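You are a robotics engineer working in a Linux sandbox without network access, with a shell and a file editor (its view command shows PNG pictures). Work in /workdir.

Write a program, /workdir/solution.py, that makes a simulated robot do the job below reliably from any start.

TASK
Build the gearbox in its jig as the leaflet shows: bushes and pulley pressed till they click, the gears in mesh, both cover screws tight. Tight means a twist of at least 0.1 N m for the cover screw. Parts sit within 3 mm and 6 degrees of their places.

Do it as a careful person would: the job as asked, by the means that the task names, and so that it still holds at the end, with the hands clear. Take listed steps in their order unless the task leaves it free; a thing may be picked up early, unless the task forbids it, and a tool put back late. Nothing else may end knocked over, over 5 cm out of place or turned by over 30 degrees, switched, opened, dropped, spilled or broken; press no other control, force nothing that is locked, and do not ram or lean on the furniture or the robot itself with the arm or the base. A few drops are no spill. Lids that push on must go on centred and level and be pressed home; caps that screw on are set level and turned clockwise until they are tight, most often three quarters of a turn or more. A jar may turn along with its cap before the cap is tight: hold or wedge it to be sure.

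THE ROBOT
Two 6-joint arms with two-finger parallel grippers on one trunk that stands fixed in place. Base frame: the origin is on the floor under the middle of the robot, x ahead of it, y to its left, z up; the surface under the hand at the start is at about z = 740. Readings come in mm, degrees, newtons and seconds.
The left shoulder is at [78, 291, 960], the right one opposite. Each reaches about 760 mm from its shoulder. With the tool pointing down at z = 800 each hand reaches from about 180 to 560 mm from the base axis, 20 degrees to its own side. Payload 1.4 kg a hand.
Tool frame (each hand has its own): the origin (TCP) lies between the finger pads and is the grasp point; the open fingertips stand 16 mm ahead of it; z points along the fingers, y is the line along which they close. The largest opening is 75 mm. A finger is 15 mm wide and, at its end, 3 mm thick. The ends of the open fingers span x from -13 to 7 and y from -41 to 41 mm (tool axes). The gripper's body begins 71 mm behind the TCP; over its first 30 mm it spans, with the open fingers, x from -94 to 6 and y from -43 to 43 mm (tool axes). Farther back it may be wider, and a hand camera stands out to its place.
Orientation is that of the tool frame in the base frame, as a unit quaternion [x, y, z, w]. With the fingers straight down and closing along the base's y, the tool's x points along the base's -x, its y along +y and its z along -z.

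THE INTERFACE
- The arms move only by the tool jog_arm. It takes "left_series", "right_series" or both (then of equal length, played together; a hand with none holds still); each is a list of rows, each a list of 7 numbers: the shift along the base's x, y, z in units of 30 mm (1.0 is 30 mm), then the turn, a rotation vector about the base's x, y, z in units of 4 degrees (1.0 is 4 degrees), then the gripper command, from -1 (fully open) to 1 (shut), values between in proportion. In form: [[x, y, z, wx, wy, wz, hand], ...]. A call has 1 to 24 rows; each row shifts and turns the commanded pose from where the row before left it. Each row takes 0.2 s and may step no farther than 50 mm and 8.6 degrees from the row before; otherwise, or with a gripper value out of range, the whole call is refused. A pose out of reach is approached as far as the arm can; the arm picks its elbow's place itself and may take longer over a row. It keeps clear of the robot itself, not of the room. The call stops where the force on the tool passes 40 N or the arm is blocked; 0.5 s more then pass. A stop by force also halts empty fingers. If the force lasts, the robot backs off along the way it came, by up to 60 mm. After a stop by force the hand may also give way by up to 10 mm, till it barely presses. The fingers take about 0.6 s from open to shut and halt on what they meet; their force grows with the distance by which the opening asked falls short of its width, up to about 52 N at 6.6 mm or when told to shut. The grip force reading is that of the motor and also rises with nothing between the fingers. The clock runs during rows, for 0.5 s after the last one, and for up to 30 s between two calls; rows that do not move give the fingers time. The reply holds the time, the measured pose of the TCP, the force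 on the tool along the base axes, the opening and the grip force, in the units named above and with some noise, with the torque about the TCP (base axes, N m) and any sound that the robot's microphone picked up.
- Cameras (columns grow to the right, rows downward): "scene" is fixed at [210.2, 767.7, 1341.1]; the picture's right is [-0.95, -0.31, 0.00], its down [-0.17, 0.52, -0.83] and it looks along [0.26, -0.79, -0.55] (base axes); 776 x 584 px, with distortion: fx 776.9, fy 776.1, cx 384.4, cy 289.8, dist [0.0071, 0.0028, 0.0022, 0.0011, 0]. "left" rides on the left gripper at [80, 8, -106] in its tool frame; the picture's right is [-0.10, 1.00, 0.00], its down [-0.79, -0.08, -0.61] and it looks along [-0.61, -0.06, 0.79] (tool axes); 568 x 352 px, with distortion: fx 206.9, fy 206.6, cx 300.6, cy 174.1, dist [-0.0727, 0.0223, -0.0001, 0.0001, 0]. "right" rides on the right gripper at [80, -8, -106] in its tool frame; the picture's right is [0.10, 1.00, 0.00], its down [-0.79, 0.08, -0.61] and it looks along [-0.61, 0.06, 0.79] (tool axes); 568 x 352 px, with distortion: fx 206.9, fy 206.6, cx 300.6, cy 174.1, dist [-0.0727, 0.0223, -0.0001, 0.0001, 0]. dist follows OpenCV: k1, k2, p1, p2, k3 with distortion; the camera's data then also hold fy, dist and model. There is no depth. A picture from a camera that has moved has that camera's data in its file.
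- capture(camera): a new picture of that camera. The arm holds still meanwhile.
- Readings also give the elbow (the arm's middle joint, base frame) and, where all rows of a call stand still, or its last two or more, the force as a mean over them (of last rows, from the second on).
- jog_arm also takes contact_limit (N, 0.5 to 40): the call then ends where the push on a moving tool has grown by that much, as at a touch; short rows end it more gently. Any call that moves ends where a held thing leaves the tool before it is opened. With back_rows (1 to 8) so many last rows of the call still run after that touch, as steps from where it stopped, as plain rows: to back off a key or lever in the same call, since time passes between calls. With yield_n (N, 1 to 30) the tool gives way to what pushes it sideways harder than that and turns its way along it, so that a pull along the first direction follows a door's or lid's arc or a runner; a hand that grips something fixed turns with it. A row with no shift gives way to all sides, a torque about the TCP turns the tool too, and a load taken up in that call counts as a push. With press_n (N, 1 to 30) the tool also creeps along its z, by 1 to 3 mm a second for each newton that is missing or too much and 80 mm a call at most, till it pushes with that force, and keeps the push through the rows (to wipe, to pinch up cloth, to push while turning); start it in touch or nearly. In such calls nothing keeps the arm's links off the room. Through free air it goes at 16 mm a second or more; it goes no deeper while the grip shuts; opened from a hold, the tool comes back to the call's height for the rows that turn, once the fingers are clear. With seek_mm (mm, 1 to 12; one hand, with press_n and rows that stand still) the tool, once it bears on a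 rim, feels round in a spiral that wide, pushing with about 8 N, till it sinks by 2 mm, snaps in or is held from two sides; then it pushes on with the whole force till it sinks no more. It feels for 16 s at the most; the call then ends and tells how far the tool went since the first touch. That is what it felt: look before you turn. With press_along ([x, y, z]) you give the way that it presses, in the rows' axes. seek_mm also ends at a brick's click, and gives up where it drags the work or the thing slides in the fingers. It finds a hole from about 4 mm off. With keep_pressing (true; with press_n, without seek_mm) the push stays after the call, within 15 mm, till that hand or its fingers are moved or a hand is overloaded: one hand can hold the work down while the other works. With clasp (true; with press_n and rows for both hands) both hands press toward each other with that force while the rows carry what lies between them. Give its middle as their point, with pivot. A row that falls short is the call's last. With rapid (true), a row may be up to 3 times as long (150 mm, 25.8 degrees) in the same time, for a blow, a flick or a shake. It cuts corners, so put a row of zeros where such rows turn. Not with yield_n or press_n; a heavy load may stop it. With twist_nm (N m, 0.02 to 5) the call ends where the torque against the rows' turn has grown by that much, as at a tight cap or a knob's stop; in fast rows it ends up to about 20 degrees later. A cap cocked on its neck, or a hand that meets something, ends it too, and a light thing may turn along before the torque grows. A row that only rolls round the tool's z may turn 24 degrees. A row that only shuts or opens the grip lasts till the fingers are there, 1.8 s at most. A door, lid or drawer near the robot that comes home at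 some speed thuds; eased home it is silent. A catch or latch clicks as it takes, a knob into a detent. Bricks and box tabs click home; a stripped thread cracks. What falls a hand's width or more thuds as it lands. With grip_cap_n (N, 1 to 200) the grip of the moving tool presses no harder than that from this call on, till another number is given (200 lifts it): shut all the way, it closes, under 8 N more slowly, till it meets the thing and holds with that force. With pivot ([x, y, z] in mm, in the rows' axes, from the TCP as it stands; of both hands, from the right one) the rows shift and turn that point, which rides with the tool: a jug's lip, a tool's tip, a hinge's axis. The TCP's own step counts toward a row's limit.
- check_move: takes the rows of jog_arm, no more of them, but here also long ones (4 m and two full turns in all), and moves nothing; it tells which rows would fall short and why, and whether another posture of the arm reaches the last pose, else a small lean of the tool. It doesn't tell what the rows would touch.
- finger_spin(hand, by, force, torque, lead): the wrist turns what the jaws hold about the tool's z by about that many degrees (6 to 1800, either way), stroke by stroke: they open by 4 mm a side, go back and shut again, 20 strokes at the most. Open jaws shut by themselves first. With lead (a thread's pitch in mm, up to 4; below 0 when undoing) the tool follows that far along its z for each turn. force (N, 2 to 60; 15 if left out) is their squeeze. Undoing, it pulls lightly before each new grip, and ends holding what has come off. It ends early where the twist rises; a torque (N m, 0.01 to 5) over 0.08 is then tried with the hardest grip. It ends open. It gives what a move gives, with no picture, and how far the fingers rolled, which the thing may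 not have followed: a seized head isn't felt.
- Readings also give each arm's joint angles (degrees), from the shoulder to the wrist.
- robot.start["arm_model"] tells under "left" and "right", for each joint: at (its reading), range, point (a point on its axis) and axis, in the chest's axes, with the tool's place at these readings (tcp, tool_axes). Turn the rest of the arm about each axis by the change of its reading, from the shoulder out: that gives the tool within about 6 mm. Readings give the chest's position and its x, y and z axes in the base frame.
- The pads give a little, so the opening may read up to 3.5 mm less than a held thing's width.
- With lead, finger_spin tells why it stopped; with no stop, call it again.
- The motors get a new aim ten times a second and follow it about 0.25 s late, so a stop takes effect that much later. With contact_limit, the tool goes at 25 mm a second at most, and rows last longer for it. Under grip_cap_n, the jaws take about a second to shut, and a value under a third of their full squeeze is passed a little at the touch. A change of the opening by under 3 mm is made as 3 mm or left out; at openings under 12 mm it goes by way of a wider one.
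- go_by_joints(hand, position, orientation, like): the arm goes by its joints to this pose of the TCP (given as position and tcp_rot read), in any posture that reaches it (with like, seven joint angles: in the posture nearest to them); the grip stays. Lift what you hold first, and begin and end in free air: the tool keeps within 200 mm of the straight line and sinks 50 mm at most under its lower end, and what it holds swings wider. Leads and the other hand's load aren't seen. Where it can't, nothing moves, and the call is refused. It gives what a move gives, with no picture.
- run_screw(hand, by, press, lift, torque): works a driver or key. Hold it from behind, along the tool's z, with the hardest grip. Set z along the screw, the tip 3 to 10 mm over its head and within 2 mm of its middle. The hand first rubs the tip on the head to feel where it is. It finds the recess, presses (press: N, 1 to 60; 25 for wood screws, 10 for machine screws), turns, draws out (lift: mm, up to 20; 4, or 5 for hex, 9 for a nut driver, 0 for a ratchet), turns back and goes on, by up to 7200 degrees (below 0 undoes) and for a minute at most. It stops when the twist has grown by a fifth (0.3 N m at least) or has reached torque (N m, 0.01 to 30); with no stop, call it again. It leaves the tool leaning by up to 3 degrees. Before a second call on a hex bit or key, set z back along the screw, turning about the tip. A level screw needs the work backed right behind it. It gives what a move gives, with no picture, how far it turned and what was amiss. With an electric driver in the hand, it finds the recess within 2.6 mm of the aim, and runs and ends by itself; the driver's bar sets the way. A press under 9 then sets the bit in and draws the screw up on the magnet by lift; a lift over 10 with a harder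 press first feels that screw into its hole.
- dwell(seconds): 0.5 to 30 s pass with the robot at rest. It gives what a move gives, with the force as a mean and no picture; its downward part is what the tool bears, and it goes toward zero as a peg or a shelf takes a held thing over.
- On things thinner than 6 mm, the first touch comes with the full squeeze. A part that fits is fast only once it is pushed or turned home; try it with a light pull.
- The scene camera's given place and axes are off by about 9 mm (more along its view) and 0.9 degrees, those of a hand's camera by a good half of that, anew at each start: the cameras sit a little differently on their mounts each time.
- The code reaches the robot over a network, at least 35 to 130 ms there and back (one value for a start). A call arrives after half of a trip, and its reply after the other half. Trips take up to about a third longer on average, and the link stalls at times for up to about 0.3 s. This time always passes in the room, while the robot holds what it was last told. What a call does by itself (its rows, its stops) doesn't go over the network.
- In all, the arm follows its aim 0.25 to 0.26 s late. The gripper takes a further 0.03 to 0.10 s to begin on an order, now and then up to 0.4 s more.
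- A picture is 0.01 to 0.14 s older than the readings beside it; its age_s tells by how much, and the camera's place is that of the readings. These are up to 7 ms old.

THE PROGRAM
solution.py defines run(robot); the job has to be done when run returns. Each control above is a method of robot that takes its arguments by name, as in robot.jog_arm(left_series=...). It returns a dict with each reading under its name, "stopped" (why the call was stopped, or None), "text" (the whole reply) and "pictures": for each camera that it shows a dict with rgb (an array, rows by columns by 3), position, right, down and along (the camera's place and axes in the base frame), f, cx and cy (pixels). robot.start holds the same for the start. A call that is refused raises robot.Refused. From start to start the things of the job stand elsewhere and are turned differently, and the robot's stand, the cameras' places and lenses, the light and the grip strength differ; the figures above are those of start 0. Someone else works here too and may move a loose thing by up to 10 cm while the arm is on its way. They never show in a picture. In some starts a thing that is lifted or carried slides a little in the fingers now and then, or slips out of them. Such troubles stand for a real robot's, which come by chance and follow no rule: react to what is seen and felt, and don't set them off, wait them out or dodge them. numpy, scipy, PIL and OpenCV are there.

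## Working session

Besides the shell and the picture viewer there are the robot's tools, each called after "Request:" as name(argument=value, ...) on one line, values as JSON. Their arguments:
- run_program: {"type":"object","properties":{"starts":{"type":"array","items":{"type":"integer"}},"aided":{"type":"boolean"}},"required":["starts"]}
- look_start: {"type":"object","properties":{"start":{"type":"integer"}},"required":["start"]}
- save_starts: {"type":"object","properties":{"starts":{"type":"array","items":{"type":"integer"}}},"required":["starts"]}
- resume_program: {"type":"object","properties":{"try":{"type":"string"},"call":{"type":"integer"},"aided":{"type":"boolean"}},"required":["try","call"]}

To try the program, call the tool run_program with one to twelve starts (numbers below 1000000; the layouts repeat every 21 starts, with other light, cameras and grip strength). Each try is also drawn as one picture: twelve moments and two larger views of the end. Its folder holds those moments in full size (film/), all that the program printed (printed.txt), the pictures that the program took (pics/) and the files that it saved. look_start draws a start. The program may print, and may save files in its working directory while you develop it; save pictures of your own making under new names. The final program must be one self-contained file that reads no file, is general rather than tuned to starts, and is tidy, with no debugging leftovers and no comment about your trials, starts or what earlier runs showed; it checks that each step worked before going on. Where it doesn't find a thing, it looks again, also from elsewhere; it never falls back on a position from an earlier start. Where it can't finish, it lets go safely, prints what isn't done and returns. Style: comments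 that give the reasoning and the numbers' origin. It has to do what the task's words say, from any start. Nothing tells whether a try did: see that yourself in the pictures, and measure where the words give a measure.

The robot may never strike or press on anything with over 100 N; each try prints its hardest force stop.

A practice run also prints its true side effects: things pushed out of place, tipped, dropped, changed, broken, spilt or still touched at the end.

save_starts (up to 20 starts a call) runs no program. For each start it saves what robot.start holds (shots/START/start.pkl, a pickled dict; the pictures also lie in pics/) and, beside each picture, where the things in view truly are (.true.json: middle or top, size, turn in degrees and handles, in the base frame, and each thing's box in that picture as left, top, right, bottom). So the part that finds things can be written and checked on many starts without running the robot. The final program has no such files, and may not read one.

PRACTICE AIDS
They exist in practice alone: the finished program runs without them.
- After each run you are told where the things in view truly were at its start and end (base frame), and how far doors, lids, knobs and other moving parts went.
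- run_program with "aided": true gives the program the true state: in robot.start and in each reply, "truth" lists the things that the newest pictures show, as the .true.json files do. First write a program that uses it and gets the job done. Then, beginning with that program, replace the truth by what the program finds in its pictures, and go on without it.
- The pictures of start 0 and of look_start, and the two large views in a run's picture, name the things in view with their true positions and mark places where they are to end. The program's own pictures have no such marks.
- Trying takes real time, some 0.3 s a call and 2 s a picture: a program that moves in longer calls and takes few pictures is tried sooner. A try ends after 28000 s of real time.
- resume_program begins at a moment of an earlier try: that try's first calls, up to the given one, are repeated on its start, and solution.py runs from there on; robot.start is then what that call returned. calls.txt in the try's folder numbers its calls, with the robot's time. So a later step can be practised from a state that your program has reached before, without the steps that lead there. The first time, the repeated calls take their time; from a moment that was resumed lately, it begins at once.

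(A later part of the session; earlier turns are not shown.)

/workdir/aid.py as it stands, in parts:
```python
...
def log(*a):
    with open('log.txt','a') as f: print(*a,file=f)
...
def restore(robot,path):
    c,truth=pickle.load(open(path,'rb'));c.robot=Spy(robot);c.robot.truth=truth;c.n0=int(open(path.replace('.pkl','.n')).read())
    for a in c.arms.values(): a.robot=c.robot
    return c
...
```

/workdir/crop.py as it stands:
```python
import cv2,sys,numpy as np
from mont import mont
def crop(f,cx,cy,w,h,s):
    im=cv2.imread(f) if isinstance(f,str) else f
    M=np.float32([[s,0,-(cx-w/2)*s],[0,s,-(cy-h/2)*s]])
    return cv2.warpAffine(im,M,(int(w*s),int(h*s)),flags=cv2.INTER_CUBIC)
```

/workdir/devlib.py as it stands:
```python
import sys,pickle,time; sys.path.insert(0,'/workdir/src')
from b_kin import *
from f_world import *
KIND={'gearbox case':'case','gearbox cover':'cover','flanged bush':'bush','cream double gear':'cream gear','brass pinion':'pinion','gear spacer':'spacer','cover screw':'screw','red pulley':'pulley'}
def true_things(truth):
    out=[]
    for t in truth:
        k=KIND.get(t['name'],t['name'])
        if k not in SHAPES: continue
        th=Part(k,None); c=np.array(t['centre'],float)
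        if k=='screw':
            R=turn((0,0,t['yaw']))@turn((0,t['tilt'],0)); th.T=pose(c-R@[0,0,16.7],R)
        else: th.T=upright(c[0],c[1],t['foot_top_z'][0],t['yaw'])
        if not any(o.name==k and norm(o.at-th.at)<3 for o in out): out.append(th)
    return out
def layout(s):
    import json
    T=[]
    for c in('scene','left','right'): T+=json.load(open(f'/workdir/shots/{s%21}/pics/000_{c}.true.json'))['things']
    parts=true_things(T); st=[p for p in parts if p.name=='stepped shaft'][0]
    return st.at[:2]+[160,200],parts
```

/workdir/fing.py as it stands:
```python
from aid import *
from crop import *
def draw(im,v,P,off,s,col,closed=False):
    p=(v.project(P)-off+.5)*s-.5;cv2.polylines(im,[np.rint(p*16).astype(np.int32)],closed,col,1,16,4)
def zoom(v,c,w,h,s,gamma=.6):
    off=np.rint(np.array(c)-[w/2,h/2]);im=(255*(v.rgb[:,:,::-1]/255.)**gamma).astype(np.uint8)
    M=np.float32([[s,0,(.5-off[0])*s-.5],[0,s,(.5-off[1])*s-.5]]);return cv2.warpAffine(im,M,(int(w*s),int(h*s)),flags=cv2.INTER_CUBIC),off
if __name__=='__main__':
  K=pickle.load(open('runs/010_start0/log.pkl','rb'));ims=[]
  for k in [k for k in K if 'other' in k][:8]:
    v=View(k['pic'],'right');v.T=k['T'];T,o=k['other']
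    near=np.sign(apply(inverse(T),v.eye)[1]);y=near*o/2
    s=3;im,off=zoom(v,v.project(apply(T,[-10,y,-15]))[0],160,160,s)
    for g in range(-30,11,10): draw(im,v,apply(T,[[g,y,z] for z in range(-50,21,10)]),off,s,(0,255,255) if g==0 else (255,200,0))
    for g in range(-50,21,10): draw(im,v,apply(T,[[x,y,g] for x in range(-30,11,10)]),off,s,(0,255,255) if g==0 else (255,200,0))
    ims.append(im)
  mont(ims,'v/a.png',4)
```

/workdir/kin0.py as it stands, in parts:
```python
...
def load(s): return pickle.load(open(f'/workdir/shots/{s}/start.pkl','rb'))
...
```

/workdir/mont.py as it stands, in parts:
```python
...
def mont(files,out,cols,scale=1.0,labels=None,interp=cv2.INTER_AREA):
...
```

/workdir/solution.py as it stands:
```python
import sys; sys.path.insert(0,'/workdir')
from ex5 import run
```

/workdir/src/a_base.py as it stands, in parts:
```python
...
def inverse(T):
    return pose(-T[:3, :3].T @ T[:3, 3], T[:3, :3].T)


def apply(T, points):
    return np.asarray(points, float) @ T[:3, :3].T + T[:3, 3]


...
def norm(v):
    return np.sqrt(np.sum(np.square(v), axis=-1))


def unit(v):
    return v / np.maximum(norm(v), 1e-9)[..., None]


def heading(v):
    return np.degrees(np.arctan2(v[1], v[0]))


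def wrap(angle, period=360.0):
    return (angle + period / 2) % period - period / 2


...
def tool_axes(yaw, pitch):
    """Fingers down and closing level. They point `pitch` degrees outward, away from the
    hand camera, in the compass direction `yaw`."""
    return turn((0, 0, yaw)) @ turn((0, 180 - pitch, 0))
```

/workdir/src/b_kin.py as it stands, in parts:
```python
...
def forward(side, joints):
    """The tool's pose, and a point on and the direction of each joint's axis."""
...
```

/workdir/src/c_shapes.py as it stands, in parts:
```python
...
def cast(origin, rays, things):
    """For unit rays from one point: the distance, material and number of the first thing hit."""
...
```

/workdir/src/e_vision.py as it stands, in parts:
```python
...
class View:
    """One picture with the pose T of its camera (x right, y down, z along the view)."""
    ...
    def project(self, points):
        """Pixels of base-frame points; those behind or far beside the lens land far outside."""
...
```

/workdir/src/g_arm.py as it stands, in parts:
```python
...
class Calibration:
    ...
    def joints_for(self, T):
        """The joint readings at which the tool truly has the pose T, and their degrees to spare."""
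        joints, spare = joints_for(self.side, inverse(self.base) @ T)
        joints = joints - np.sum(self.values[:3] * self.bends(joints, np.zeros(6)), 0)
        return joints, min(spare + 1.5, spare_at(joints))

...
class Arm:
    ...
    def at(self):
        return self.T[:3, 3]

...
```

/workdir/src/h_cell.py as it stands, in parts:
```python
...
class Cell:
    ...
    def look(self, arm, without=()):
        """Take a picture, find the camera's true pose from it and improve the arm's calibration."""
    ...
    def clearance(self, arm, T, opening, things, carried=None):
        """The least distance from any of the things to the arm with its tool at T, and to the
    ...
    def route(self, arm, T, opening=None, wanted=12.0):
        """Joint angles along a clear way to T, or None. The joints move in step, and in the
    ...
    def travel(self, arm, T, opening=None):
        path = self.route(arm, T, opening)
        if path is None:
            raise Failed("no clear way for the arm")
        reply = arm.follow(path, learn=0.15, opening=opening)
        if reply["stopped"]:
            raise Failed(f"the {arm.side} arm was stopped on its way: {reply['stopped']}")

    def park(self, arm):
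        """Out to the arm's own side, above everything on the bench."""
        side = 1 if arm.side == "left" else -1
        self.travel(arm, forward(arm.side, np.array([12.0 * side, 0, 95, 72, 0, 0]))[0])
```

```bash
cd /workdir; cat runs/012_start0/log.txt | cut -c1-330; cat > t.py <<'E'
from aid import *
o=pickle.load(open('runs/012_start0/log.pkl','rb'));X=[];Y=[]
for qc,q,F,M in o:
    T,P,A=forward('left',q);tau=-(np.cross(A,(T[:3,3]-P)/1000)@F+A@M);X.append(qc-q);Y.append(tau)
X=np.array(X);Y=np.array(Y)
for j in range(6):
    k,b=np.polyfit(X[:,j],Y[:,j],1);print(j,'Nm/rad',k*57.3,'off',b,'rms',np.std(Y[:,j]-k*X[:,j]-b),np.ptp(Y[:,j]))
print(np.c_[X,Y][:14])
E
python t.py
```

```text
[ 0.3  -0.1  -0.09  0.    0.    0.02] [-1.11  1.02  3.8 ] [-0.03  0.01  0.03] None
[ 0.23 -0.07 -0.49  0.    0.    0.02] [-2.18  1.55  5.3 ] [-0.01  0.03  0.04] None
[ 0.19 -0.03 -0.79 -0.03  0.01  0.1 ] [-3.35  2.3   8.55] [0.03 0.13 0.02] None
[ 0.24  0.   -1.19 -0.03  0.01  0.1 ] [-4.21  2.56  9.82] [0.01 0.13 0.03] None
[ 0.3   0.04 -1.88 -0.03  0.    0.09] [-5.88  3.66 13.1 ] [0.   0.13 0.04] None
[ 0.34  0.21 -2.37 -0.02  0.    0.07] [-9.15  5.3  16.83] [0.05 0.11 0.03] None
[ 0.45  0.7  -1.84  0.26 -0.72  0.49] [-4.4   2.49 12.01] [ 0.03  0.19 -0.11] None
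[-0.03  1.47 -1.96 -2.43 -1.09 -0.14] [-7.93  3.49 16.61] [0.25 0.12 0.07] None
[-1.36 -0.55 -2.32 -1.77 -2.18 -0.33] [-3.9   2.58 10.66] [0.19 0.12 0.02] None
[ 0.43  0.63 -1.11  3.06 -1.81  0.04] [-6.55  3.72 10.86] [-0.03  0.15 -0.02] None
[ 0.04  0.27 -1.98 -1.   -1.01 -0.31] [-6.49  2.66 14.92] [0.2  0.13 0.06] None
[-0.1  -0.65 -1.33  1.05  0.07  0.33] [-5.78  3.85  9.59] [-0.05  0.13 -0.07] None
[-0.47 -0.46 -0.93  4.23 -3.71  3.01] [-4.62  2.04  9.83] [ 0.03  0.13 -0.05] None
[ 1.11  0.25 -1.08  0.    3.26  4.36] [-5.69  2.84  9.3 ] [0.09 0.03 0.02] None
{'press_n': 10, 'press_along': [0, 0, -1]} [-0.    0.67 -1.24  0.03  0.1   0.07] [-4.43  3.15  9.84] None ["left joints allow a turn about the tool's z of: [130.0, -100.0]"]
after [-0.11  0.76 -1.44  0.03  0.1   0.07] [-5.39  3.47 11.79]
{'press_n': 22, 'press_along': [0, 0, -1]} [ 0.35  0.94 -3.26  0.21 -0.03  0.05] [-9.87  6.64 21.79] None ["left joints allow a turn about the tool's z of: [130.0, -100.0]"]
after [ 0.35  0.94 -3.26  0.21 -0.03  0.05] [-10.65   7.31  23.22]
up 40 [0.45 1.29 0.2  0.34 0.   0.07] [-0.3  0.8  0.5]
[ 1.37 -0.42 -0.3  -0.33 -0.27  0.03] [-1.06  0.56  2.84] [ 0.03 -0.01  0.02] None
[ 1.32 -0.67 -0.51 -0.39 -0.28 -0.05] [-0.03  0.28  4.33] [0.02 0.04 0.01] None
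[ 1.38 -0.28 -1.   -0.33 -0.27  0.02] [-0.8   0.22  6.52] [0.07 0.04 0.05] None
[ 1.24 -0.41 -1.49 -0.33 -0.27  0.04] [-2.95  2.15  7.68] [0.03 0.06 0.01] None
[ 1.26 -0.6  -1.89 -0.33 -0.27  0.06] [-2.87  1.63  9.82] [0.06 0.03 0.01] None
[ 1.29 -0.65 -2.29 -0.33 -0.27  0.07] [-3.16  2.05 11.38] [0.09 0.04 0.02] None
[ 1.78  1.5  -1.72 -3.1   0.38  0.94] [ 0.04 -0.73  8.28] [0.11 0.11 0.  ] None
[-0.17 -1.13 -1.59  0.41 -3.45 -1.44] [ 0.63 -0.52  7.18] [-0.04  0.13  0.02] None
[-0.01 -2.36 -1.2  -0.63 -0.15 -0.94] [-2.58  2.48  6.05] [ 0.04  0.02 -0.01] None
[ 2.11  1.23 -1.26 -5.25  0.48  1.44] [-0.17  0.02  7.65] [0.15 0.14 0.  ] None
[ 0.99 -0.28 -1.11 -3.14 -0.73  2.1 ] [-1.1   1.39  6.98] [ 0.08  0.08 -0.04] None
[ 1.07  1.03 -1.48 -2.84 -1.05 -2.31] [-0.65 -0.36  8.31] [0.07 0.13 0.02] None
[ 0.16 -1.31 -1.18  2.31 -2.86  3.56] [-3.34  2.28  7.04] [-0.07  0.1  -0.02] None
[ 1.31  0.17 -1.76 -2.35 -0.3   2.42] [-0.4  -0.15  8.32] [ 0.11  0.1  -0.01] None
{'press_n': 10, 'press_along': [0, 0, -1]} [ 0.59 -0.39 -2.07 -0.02  0.13  0.03] [-2.46  1.92  8.71] None ["left joints allow a turn about the tool's z of: [140.0, -100.0]"]
after [ 0.59 -0.39 -2.07 -0.02  0.13  0.03] [-2.72  1.96 10.34]
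{'press_n': 22, 'press_along': [0, 0, -1]} [ 0.73 -0.83 -4.5   0.3   0.39 -0.05] [-6.62  4.07 20.21] None ["left joints allow a turn about the tool's z of: [140.0, -100.0]"]
after [ 0.73 -0.83 -4.5   0.3   0.39 -0.05] [-7.21  4.23 21.32]
up 40 [ 0.39 -0.63 -1.41  0.1   0.18 -0.11] [1.  0.7 6. ]
0 Nm/rad 41.180790539931806 off 0.08140781644934299 rms 0.21791917915109504 1.0808559999999996
1 Nm/rad 63.38573496463353 off 0.45042612217744993 rms 0.49920164039631265 4.511171530717002
2 Nm/rad 84.62994398080205 off 0.24653453814878223 rms 0.48594452141336214 2.1892421684707353
3 Nm/rad 3.705002202496113 off -0.16674709060380136 rms 0.3369020018967297 1.2658484894718105
4 Nm/rad 7.132375544534496 off -0.04810756812489318 rms 0.05599780088828265 0.3547097036796415
5 Nm/rad 5.300934796556279 off 0.022040001431494403 rms 0.040703188195324265 0.16697917674250298
[[-0.    0.66  0.23 -0.87 -0.04 -0.02 -0.12  1.43  0.47  0.02 -0.08 -0.02]
 [ 0.    1.36  0.3  -1.64 -0.05 -0.02 -0.05  1.84  0.39 -0.13 -0.09 -0.01]
 [-0.    2.09  0.35 -2.42 -0.08 -0.12  0.    2.93  0.64 -0.25 -0.09  0.02]
 [-0.02  2.8   0.4  -3.19 -0.07 -0.11  0.12  3.34  0.67 -0.31 -0.06 -0.  ]
 [-0.04  3.48  0.43 -3.89 -0.06 -0.09  0.14  4.42  0.79 -0.45 -0.1   0.  ]
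 [-0.1   4.22  0.41 -4.59 -0.02 -0.04  0.4   5.37  0.37 -0.92 -0.11  0.06]
 [-0.24  2.82  0.64 -3.81  0.66  0.33  0.34  4.24  1.18 -0.16  0.    0.12]
 [ 0.46  3.75  0.45 -4.94 -0.39  0.04  0.72  5.54  1.03 -0.42 -0.06  0.05]
 [-0.11  3.4   0.84 -3.54 -0.68  0.09  0.05  3.65  0.91 -0.13 -0.21  0.1 ]
 [ 0.3   3.29  0.12 -3.02  0.38  0.22  0.36  3.31 -0.05 -0.79 -0.07  0.06]
 [ 0.4   3.62  0.58 -4.88 -0.57  0.85  0.67  5.14  1.24 -0.27 -0.06  0.03]
 [-0.19  3.03  0.31 -2.63  0.34  0.67  0.16  2.88 -0.17 -0.78 -0.02  0.09]
 [ 0.18  2.83  0.3  -2.83 -0.22  0.47  0.53  3.33  0.66 -0.31 -0.1   0.11]
 [ 0.51  2.89  0.19 -3.11 -0.42  0.39  0.42  2.88  0.   -0.77 -0.02  0.06]]
```

```bash
cd /workdir
cat > views.py <<'E'
from fing import *
def all_views(starts=(0,1,19,5)):
    out=[]
    for s in starts:
        logg=pickle.load(open(f'/workdir/runs/007_start{s}/log.pkl','rb'));cal=pickle.load(open(f'/workdir/cal_{s}.pkl','rb'))
        parts=true_things(logg[0]['truth'])
        for i,T,C,n in cal:
            if n>200: out.append(dict(s=s,i=i,pic=logg[i]['pic'],side=logg[i]['side'],T=T,C=C,parts=parts,jig=logg[0]['jig'],opening=logg[i]['opening']))
    return out
def mk(d):
    v=View(d['pic'],d['side']);v.T=d['T'].copy();return v
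def closest(name,n,minel=15):
    R=[]
    for d in all_views():
        for p in d['parts']:
            if p.name!=name: continue
            l=apply(inverse(d['T']),apply(p.T,np.array([p.low,p.high,p.middle])))
            if (l[:,2]>0).all() and (np.abs(l[:,0]/l[:,2])<1.35).all() and (l[:,1]/l[:,2]>-.85).all() and l[2,1]/l[2,2]<(-.1 if abs(l[2,0]/l[2,2])<.8 else .3): R.append((norm(l[2]),d,p))
    return [(d,p) for r,d,p in sorted(R,key=lambda r:r[0])[:n]]
if __name__=='__main__':
    ims=[]
    for name,w in(('case',220),('cover',220),('screw',75)):
        for d,p in closest(name,4):
            v=mk(d);s=480/w;im,off=zoom(v,v.project(apply(p.T,p.middle))[0],w,w*.72,s);ims.append(im);print(name,d['s'],d['i'],norm(v.eye-p.at).round())
    mont(ims,'v/a.png',4)
E
python views.py
```

```text
case 0 30 172.0
case 0 24 183.0
case 0 36 197.0
case 1 4 225.0
cover 5 8 141.0
cover 0 16 213.0
cover 0 10 213.0
cover 1 76 222.0
screw 1 50 138.0
screw 19 93 147.0
screw 19 85 138.0
screw 19 91 139.0
```

View /workdir/v/a.png

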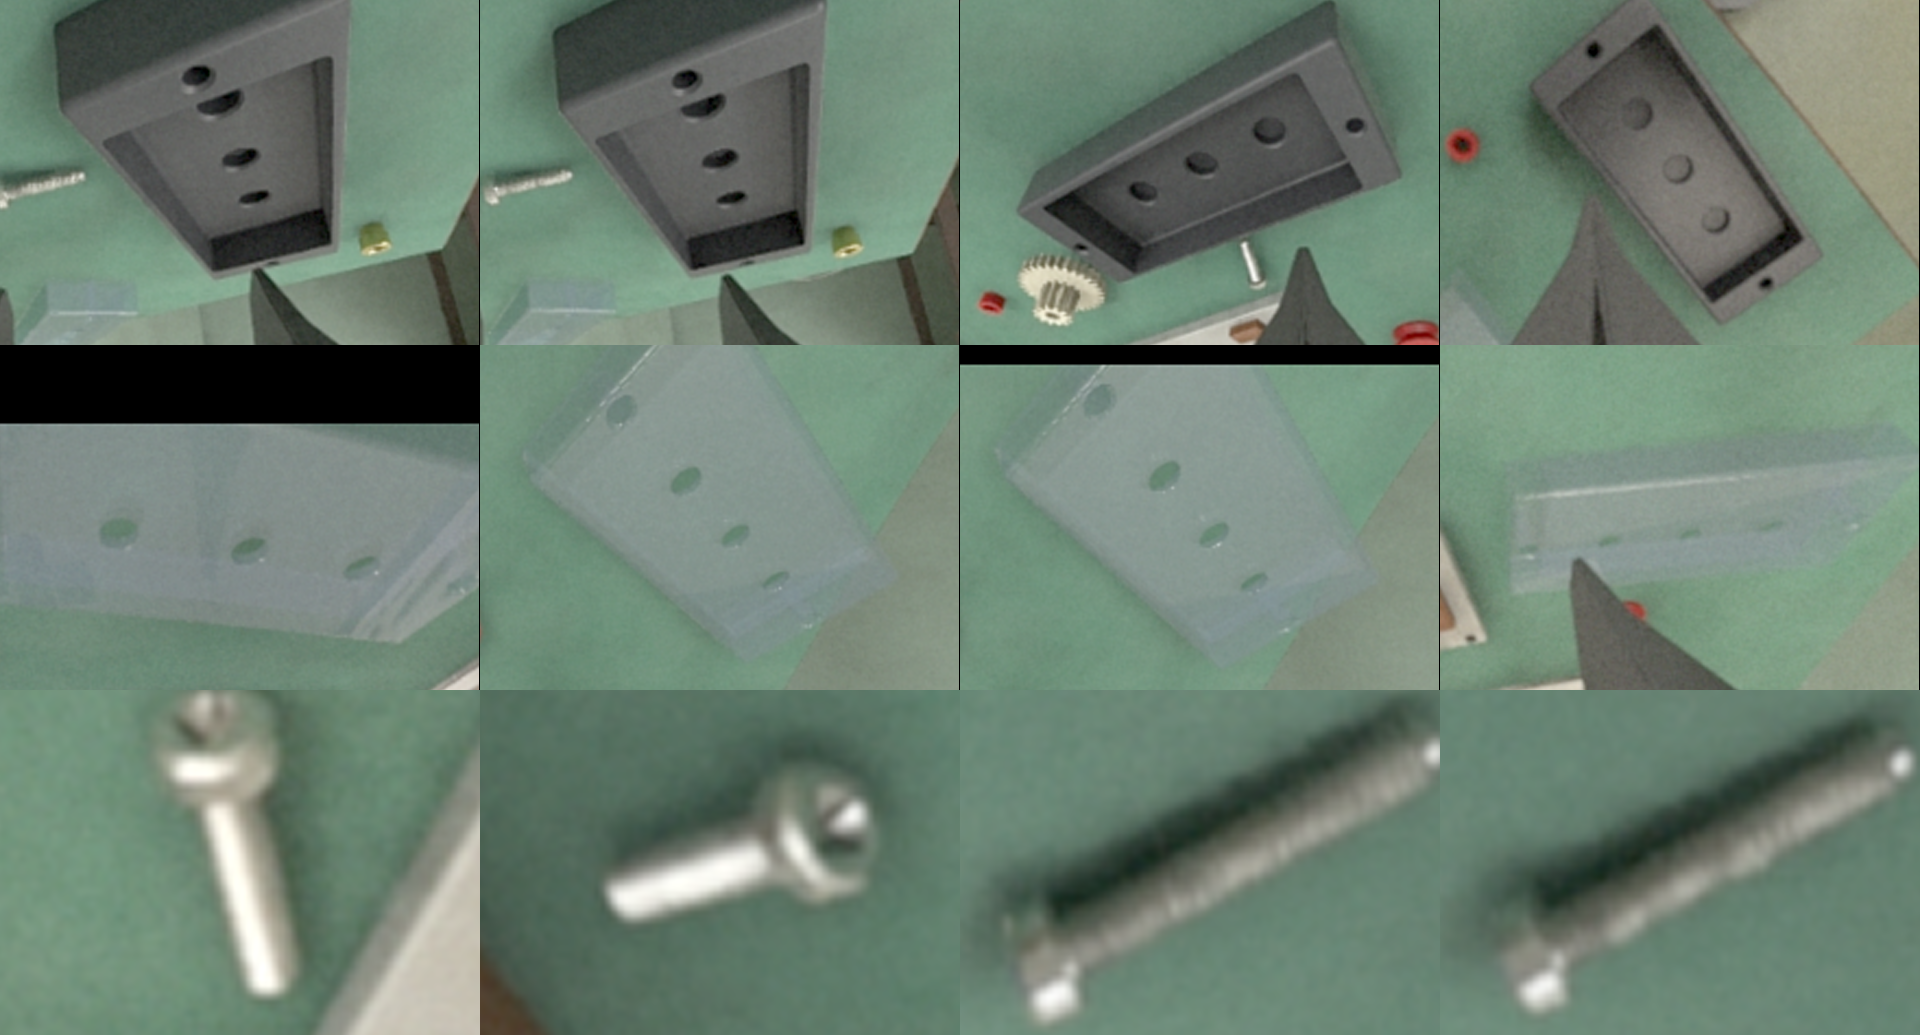

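```bash
cd /workdir; python - <<'E'
s=open('src/h_cell.py').read()
s=s.replace('''    def park(self, arm):''','''    def viewpoints(self, arm, target, distance, elevation, bearing=None):
        """Tool poses from which the camera sees `target` clear of the fingers, best first: from about
        this distance, this many degrees above the level and, if given, looking in this direction."""
        mount, radial = arm.calibration.mount, heading(target - BASES[arm.side])
        axes = np.array([tool_axes(radial + yaw, pitch) for yaw in range(-120, 121, 20) for pitch in range(-42, 51, 7)])
        poses, costs = [], []
        for (u, v), far in itertools.product(((0, -0.3), (0, -0.5), (-0.45, -0.35), (0.45, -0.35)), (1, 1.25, 1.6)):
            rays = axes @ mount[:3, :3] @ unit(np.array([u, v, 1]))
            T = np.tile(np.eye(4), (len(axes), 1, 1))
            T[:, :3, :3], T[:, :3, 3] = axes, target - far * distance * rays - axes @ mount[:3, 3]
            joints, spare = joints_for(arm.side, inverse(arm.calibration.base) @ T)
            cost = (np.abs(np.degrees(np.arcsin(-rays[:, 2])) - elevation) / 12 + 4 * (far - 1) + abs(u) + abs(v)
                    + np.abs(joints - arm.joints).max(1) / 70)
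            if bearing is not None:
                cost += np.abs(wrap(heading(rays.T) - bearing)) / 20
            poses.append(T)
            costs.append(np.where((spare > 6) & (T[:, 2, 3] > TABLE + 35), cost, np.inf))
        poses, costs = np.vstack(poses), np.concatenate(costs)
        things = [thing for thing in self.things if thing is not arm.held]
        for number in np.argsort(costs)[:min(250, np.isfinite(costs).sum())]:
            T = poses[number]
            eye = apply(T, mount[:3, 3])
            blocked = cast(eye, unit(target - eye)[None], things)[0][0] < norm(target - eye) - 30
            if not blocked and self.clearance(arm, T, 75, things) > 16 and self.route(arm, T, 75) is not None:
                yield T

    def peer(self, arm, target, distance=150, elevation=60, bearing=None, without=()):
        """Go and look at a point; None if this arm can't get a view of it."""
        for T in self.viewpoints(arm, np.asarray(target, float), distance, elevation, bearing):
            self.travel(arm, T, None if arm.held else 75)
            return self.look(arm, without)
        return None

    def park(self, arm):''')
open('src/h_cell.py','w').write(s)
E
cat > ex6.py <<'E'
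from aid import *
from i_plan import *
def run(robot):
    c=restore(robot,'/workdir/runs/011_start0/state_cal.pkl');L=c.arms['left'];out=[]
    P={p.name:p for p in c.parts[::-1]}
    for name,local,views in(('cover',(-62,0,23),[(70,60,None),(70,40,40),(80,25,-30),(70,75,None)]),('cover',(0,0,23),[(110,65,None),(110,45,-50),(110,25,-50)]),
        ('case',(0,0,8),[(110,80,None),(100,55,None),(110,55,-90),(110,30,0)]),('case',(62,0,26),[(70,70,None)]),('screw',(0,0,16),[(70,70,60),(70,55,-30),(70,40,-100)])):
        p=P[name] if name!='screw' else [q for q in c.parts if q.name=='screw' and q.at[0]<500][0]
        for d,el,b in views:
            t=time.process_time();v=c.peer(L,apply(p.T,local),d,el,b)
            if v is None: log('none',name);continue
            e=v.eye-apply(p.T,local);log(name,norm(e).round(),np.degrees(np.arcsin(e[2]/norm(e))).round(),v.matched,v.surprise,'%.1f'%(time.process_time()-t))
            out.append(dict(name=name,local=local,pic=c.robot.last['pictures']['left'],side='left',T=v.T,part=p.T.copy(),opening=L.opening))
    pickle.dump(out,open('log.pkl','wb'))
E
sed -i 's/ex5/ex6/' solution.py
```

```text
(no output)
```

Request:
resume_program(try="011_start0", call=25, aided=true)

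```text
start 0: the program ran to its end; ended at 103 s after 30 calls; force stops 0; side effects: none; picture: runs/013_start0/film.png
truly, at the start (base frame, mm): gearbox case middle [391.0, 157.0, 753.0], turned -94.0 degrees; stepped shaft middle [380.0, -160.0, 774.0], turned -90.0 degrees; short shaft middle [415.0, -160.0, 767.0], turned -90.0 degrees; black shaft middle [450.0, -160.0, 777.0], turned -90.0 degrees; brass pinion middle [394.0, -211.0, 753.0], turned 7.0 degrees; cream double gear middle [415.0, 25.0, 753.0], turned 174.0 degrees; gear spacer middle [403.0, -34.0, 744.0], turned 98.0 degrees; blue gear middle [612.0, -216.0, 748.0], turned -130.0 degrees; gearbox cover middle [556.0, 287.0, 751.0], turned 40.0 degrees; flanged bush middle [338.0, -68.0, 747.0], turned -143.0 degrees; flanged bush middle [347.0, 279.0, 747.0], turned 52.0 degrees; flanged bush middle [534.0, -105.0, 747.0], turned -109.0 degrees; cover screw middle [457.0, 132.0, 744.0], turned 156.0 degrees; cover screw middle [626.0, 36.0, 744.0], turned -154.0 degrees; red pulley middle [584.0, 177.0, 747.0], turned 82.0 degrees; long socket screw middle [384.0, -272.0, 806.0], turned -90.0 degrees
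truly, at the end (base frame, mm): gearbox case middle [391.0, 157.0, 753.0], turned -94.0 degrees; stepped shaft middle [380.0, -160.0, 774.0], turned -90.0 degrees; short shaft middle [415.0, -160.0, 767.0], turned -90.0 degrees; black shaft middle [450.0, -160.0, 777.0], turned -90.0 degrees; brass pinion middle [394.0, -211.0, 753.0], turned 7.0 degrees; cream double gear middle [415.0, 25.0, 753.0], turned 174.0 degrees; gear spacer middle [403.0, -34.0, 744.0], turned 98.0 degrees; blue gear middle [612.0, -216.0, 748.0], turned -130.0 degrees; gearbox cover middle [556.0, 287.0, 751.0], turned 40.0 degrees; flanged bush middle [338.0, -68.0, 747.0], turned -143.0 degrees; flanged bush middle [347.0, 279.0, 747.0], turned 52.0 degrees; flanged bush middle [534.0, -105.0, 747.0], turned -109.0 degrees; cover screw middle [457.0, 132.0, 744.0], turned 156.0 degrees; cover screw middle [626.0, 36.0, 744.0], turned -154.0 degrees; red pulley middle [584.0, 177.0, 747.0], turned 82.0 degrees; long socket screw middle [384.0, -272.0, 806.0], turned -90.0 degrees
```

```bash
cd /workdir; cat runs/013_start0/log.txt | cut -c1-130; cat > t.py <<'E'
from views import *
ims=[]
for d in pickle.load(open('runs/013_start0/log.pkl','rb')):
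    v=mk(d);c=apply(d['part'],d['local']);w=120 if d['local']!=(0,0,23) and d['local']!=(0,0,8) else 300
    im,off=zoom(v,v.project(c)[0],w,w*.72,480/w,.7)
    if d['name']!='screw':
        f=im.astype(float);im=np.clip((f-f.mean((0,1)))*(3 if d['name']=='cover' else 1.5)+128,0,255).astype(np.uint8)
    ims.append(im)
mont(ims,'v/a.png',4)
E
python t.py
```

```text
cover 88.0 52.0 420 [-0.17  0.48  0.55 -0.03 -0.08  0.08] 0.6
cover 87.0 30.0 80 [-0.16  0.13  0.64 -0.06 -0.09 -0.02] 0.6
cover 81.0 30.0 360 [-0.35 -0.38  0.11 -0.15 -0.03  0.17] 0.5
cover 70.0 38.0 424 [-0.19  0.17 -0.28 -0.09  0.1   0.08] 0.4
cover 111.0 52.0 291 [-0.17 -0.21  0.43  0.06 -0.05  0.01] 0.5
cover 109.0 43.0 424 [-0.29  0.61 -0.11  0.02  0.02  0.11] 0.4
cover 109.0 22.0 102 [-0.25  0.09 -0.33  0.1   0.03  0.04] 0.4
case 176.0 82.0 295 [-0.26 -0.07 -0.2   0.04 -0.01 -0.03] 0.8
case 159.0 54.0 277 [-0.32 -0.4  -0.41  0.02  0.05 -0.07] 0.5
case 137.0 51.0 447 [-0.64 -0.47 -0.17 -0.05  0.09  0.08] 0.4
case 137.0 37.0 454 [-0.13  0.07  0.3  -0.01 -0.02  0.13] 0.6
case 69.0 38.0 559 [-0.24  0.14 -0.09 -0.1  -0.07 -0.06] 0.4
screw 113.0 44.0 291 [ 0.23  0.03  0.36 -0.02  0.07  0.01] 0.5
screw 112.0 36.0 574 [-0.47 -0.66  0.11 -0.02 -0.01  0.03] 0.6
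screw 112.0 37.0 623 [-0.09 -0.42  0.21 -0.03 -0.06  0.02] 0.5
```

View /workdir/v/a.png

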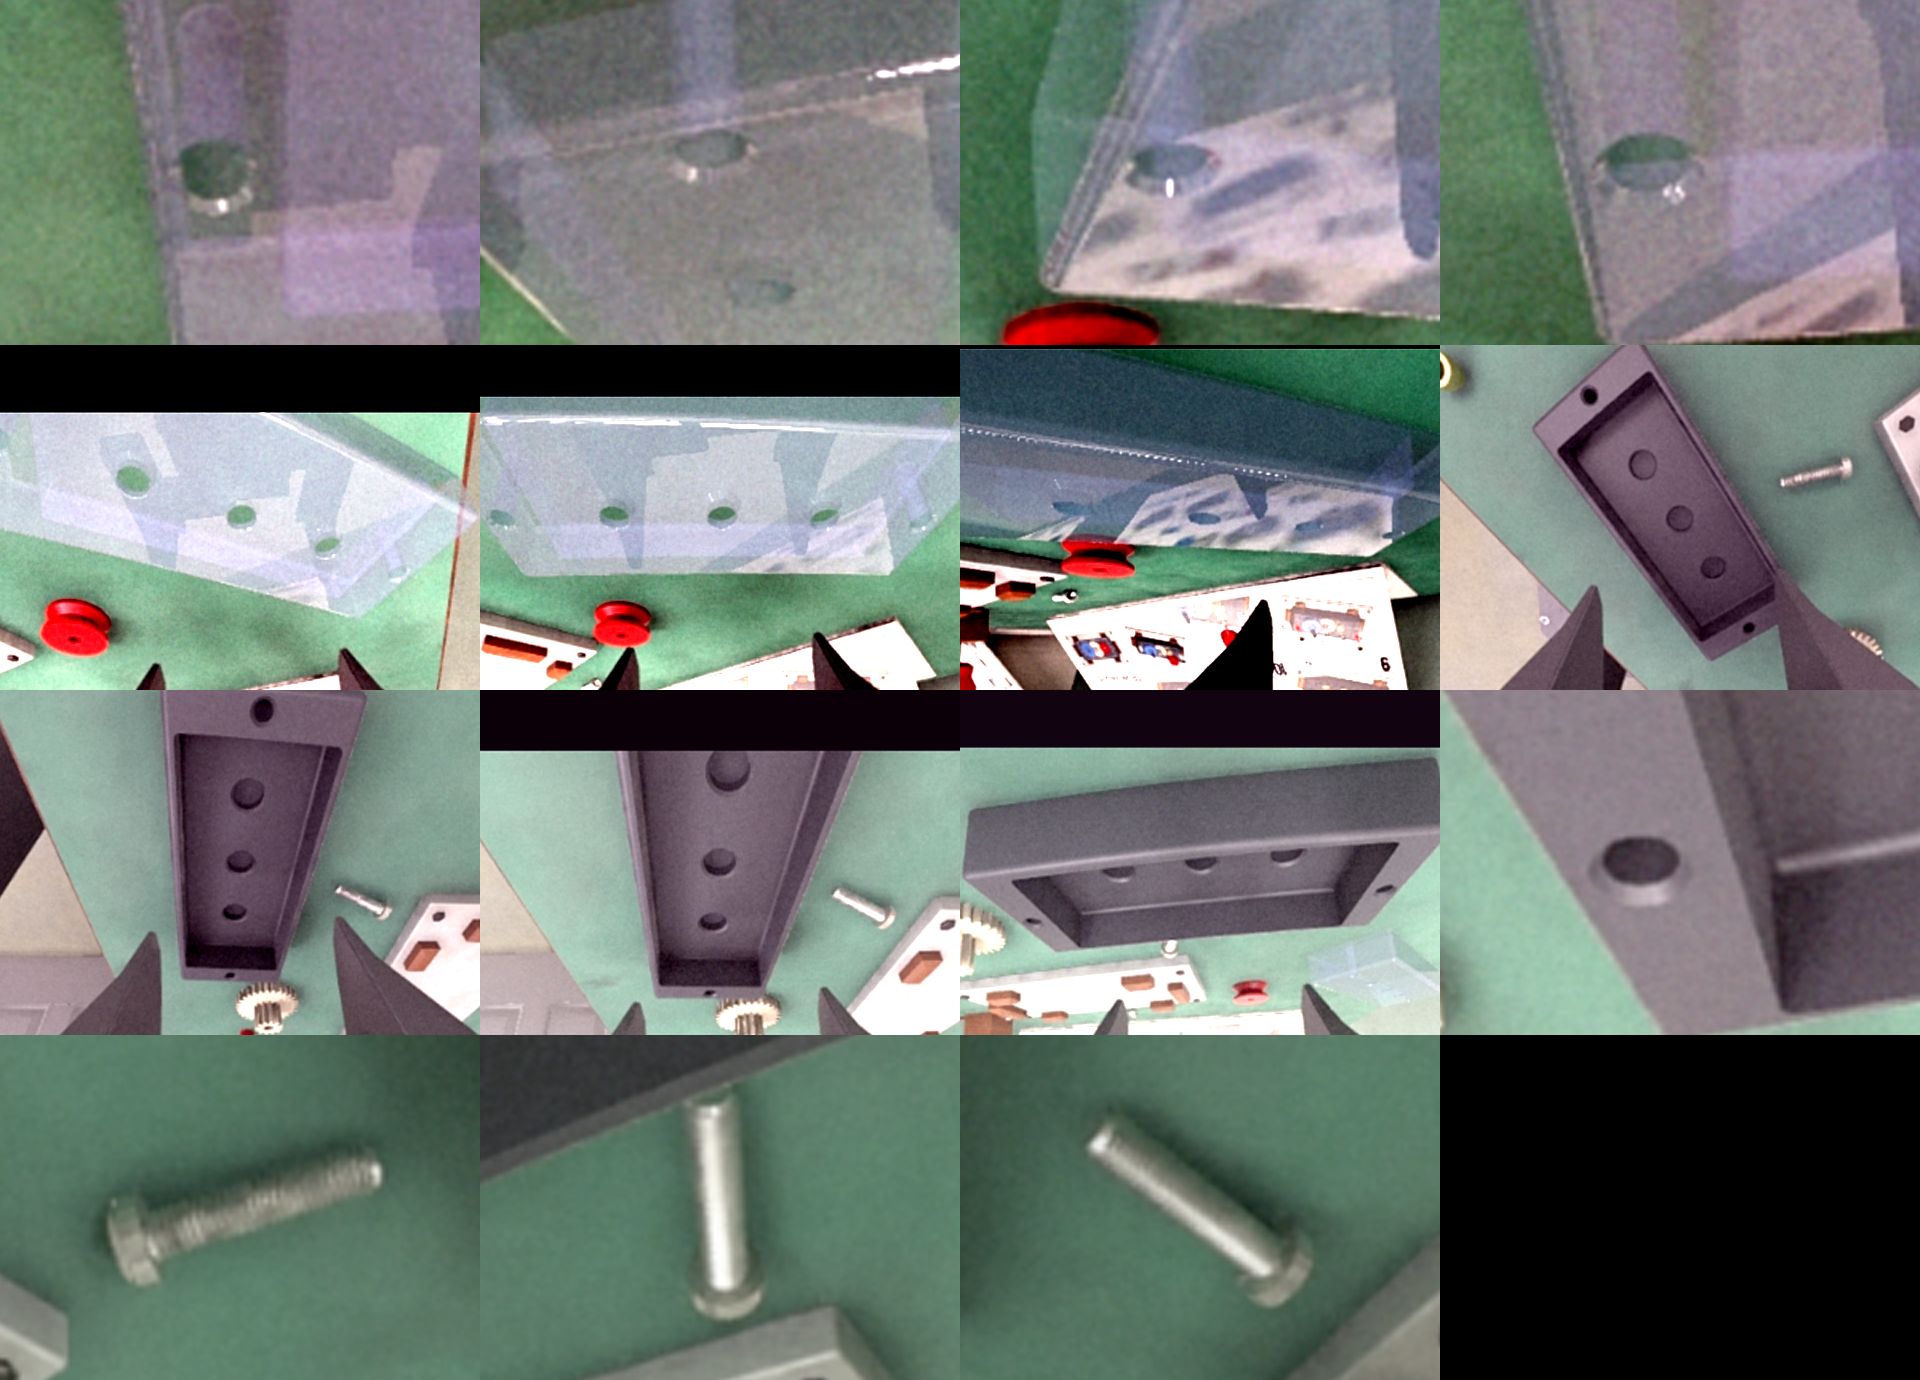

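```bash
cd /workdir && ls && wc -l src/*.py
```

```text
__pycache__
aid.py
ba.py
cal1.py
cal2.py
cal3.py
cal_0.pkl
cal_1.pkl
cal_19.pkl
cal_5.pkl
collect.py
crop.py
dev.py
devlib.py
ex1.py
ex2.py
ex3.py
ex4.py
ex5.py
ex6.py
fake.py
fing.py
fingers.pkl
fit_finger.py
kin0.py
lag.py
m0.py
m1.py
m2.py
m3.py
mont.py
pics
plot.py
poses0.pkl
poses1.pkl
runs
shots
solution.py
src
start0
t.py
v
views.py
   90 src/a_base.py
   58 src/b_kin.py
  131 src/c_shapes.py
   23 src/d_colours.py
  217 src/e_vision.py
  124 src/f_world.py
  197 src/g_arm.py
  158 src/h_cell.py
   52 src/i_plan.py
 1050 total
```

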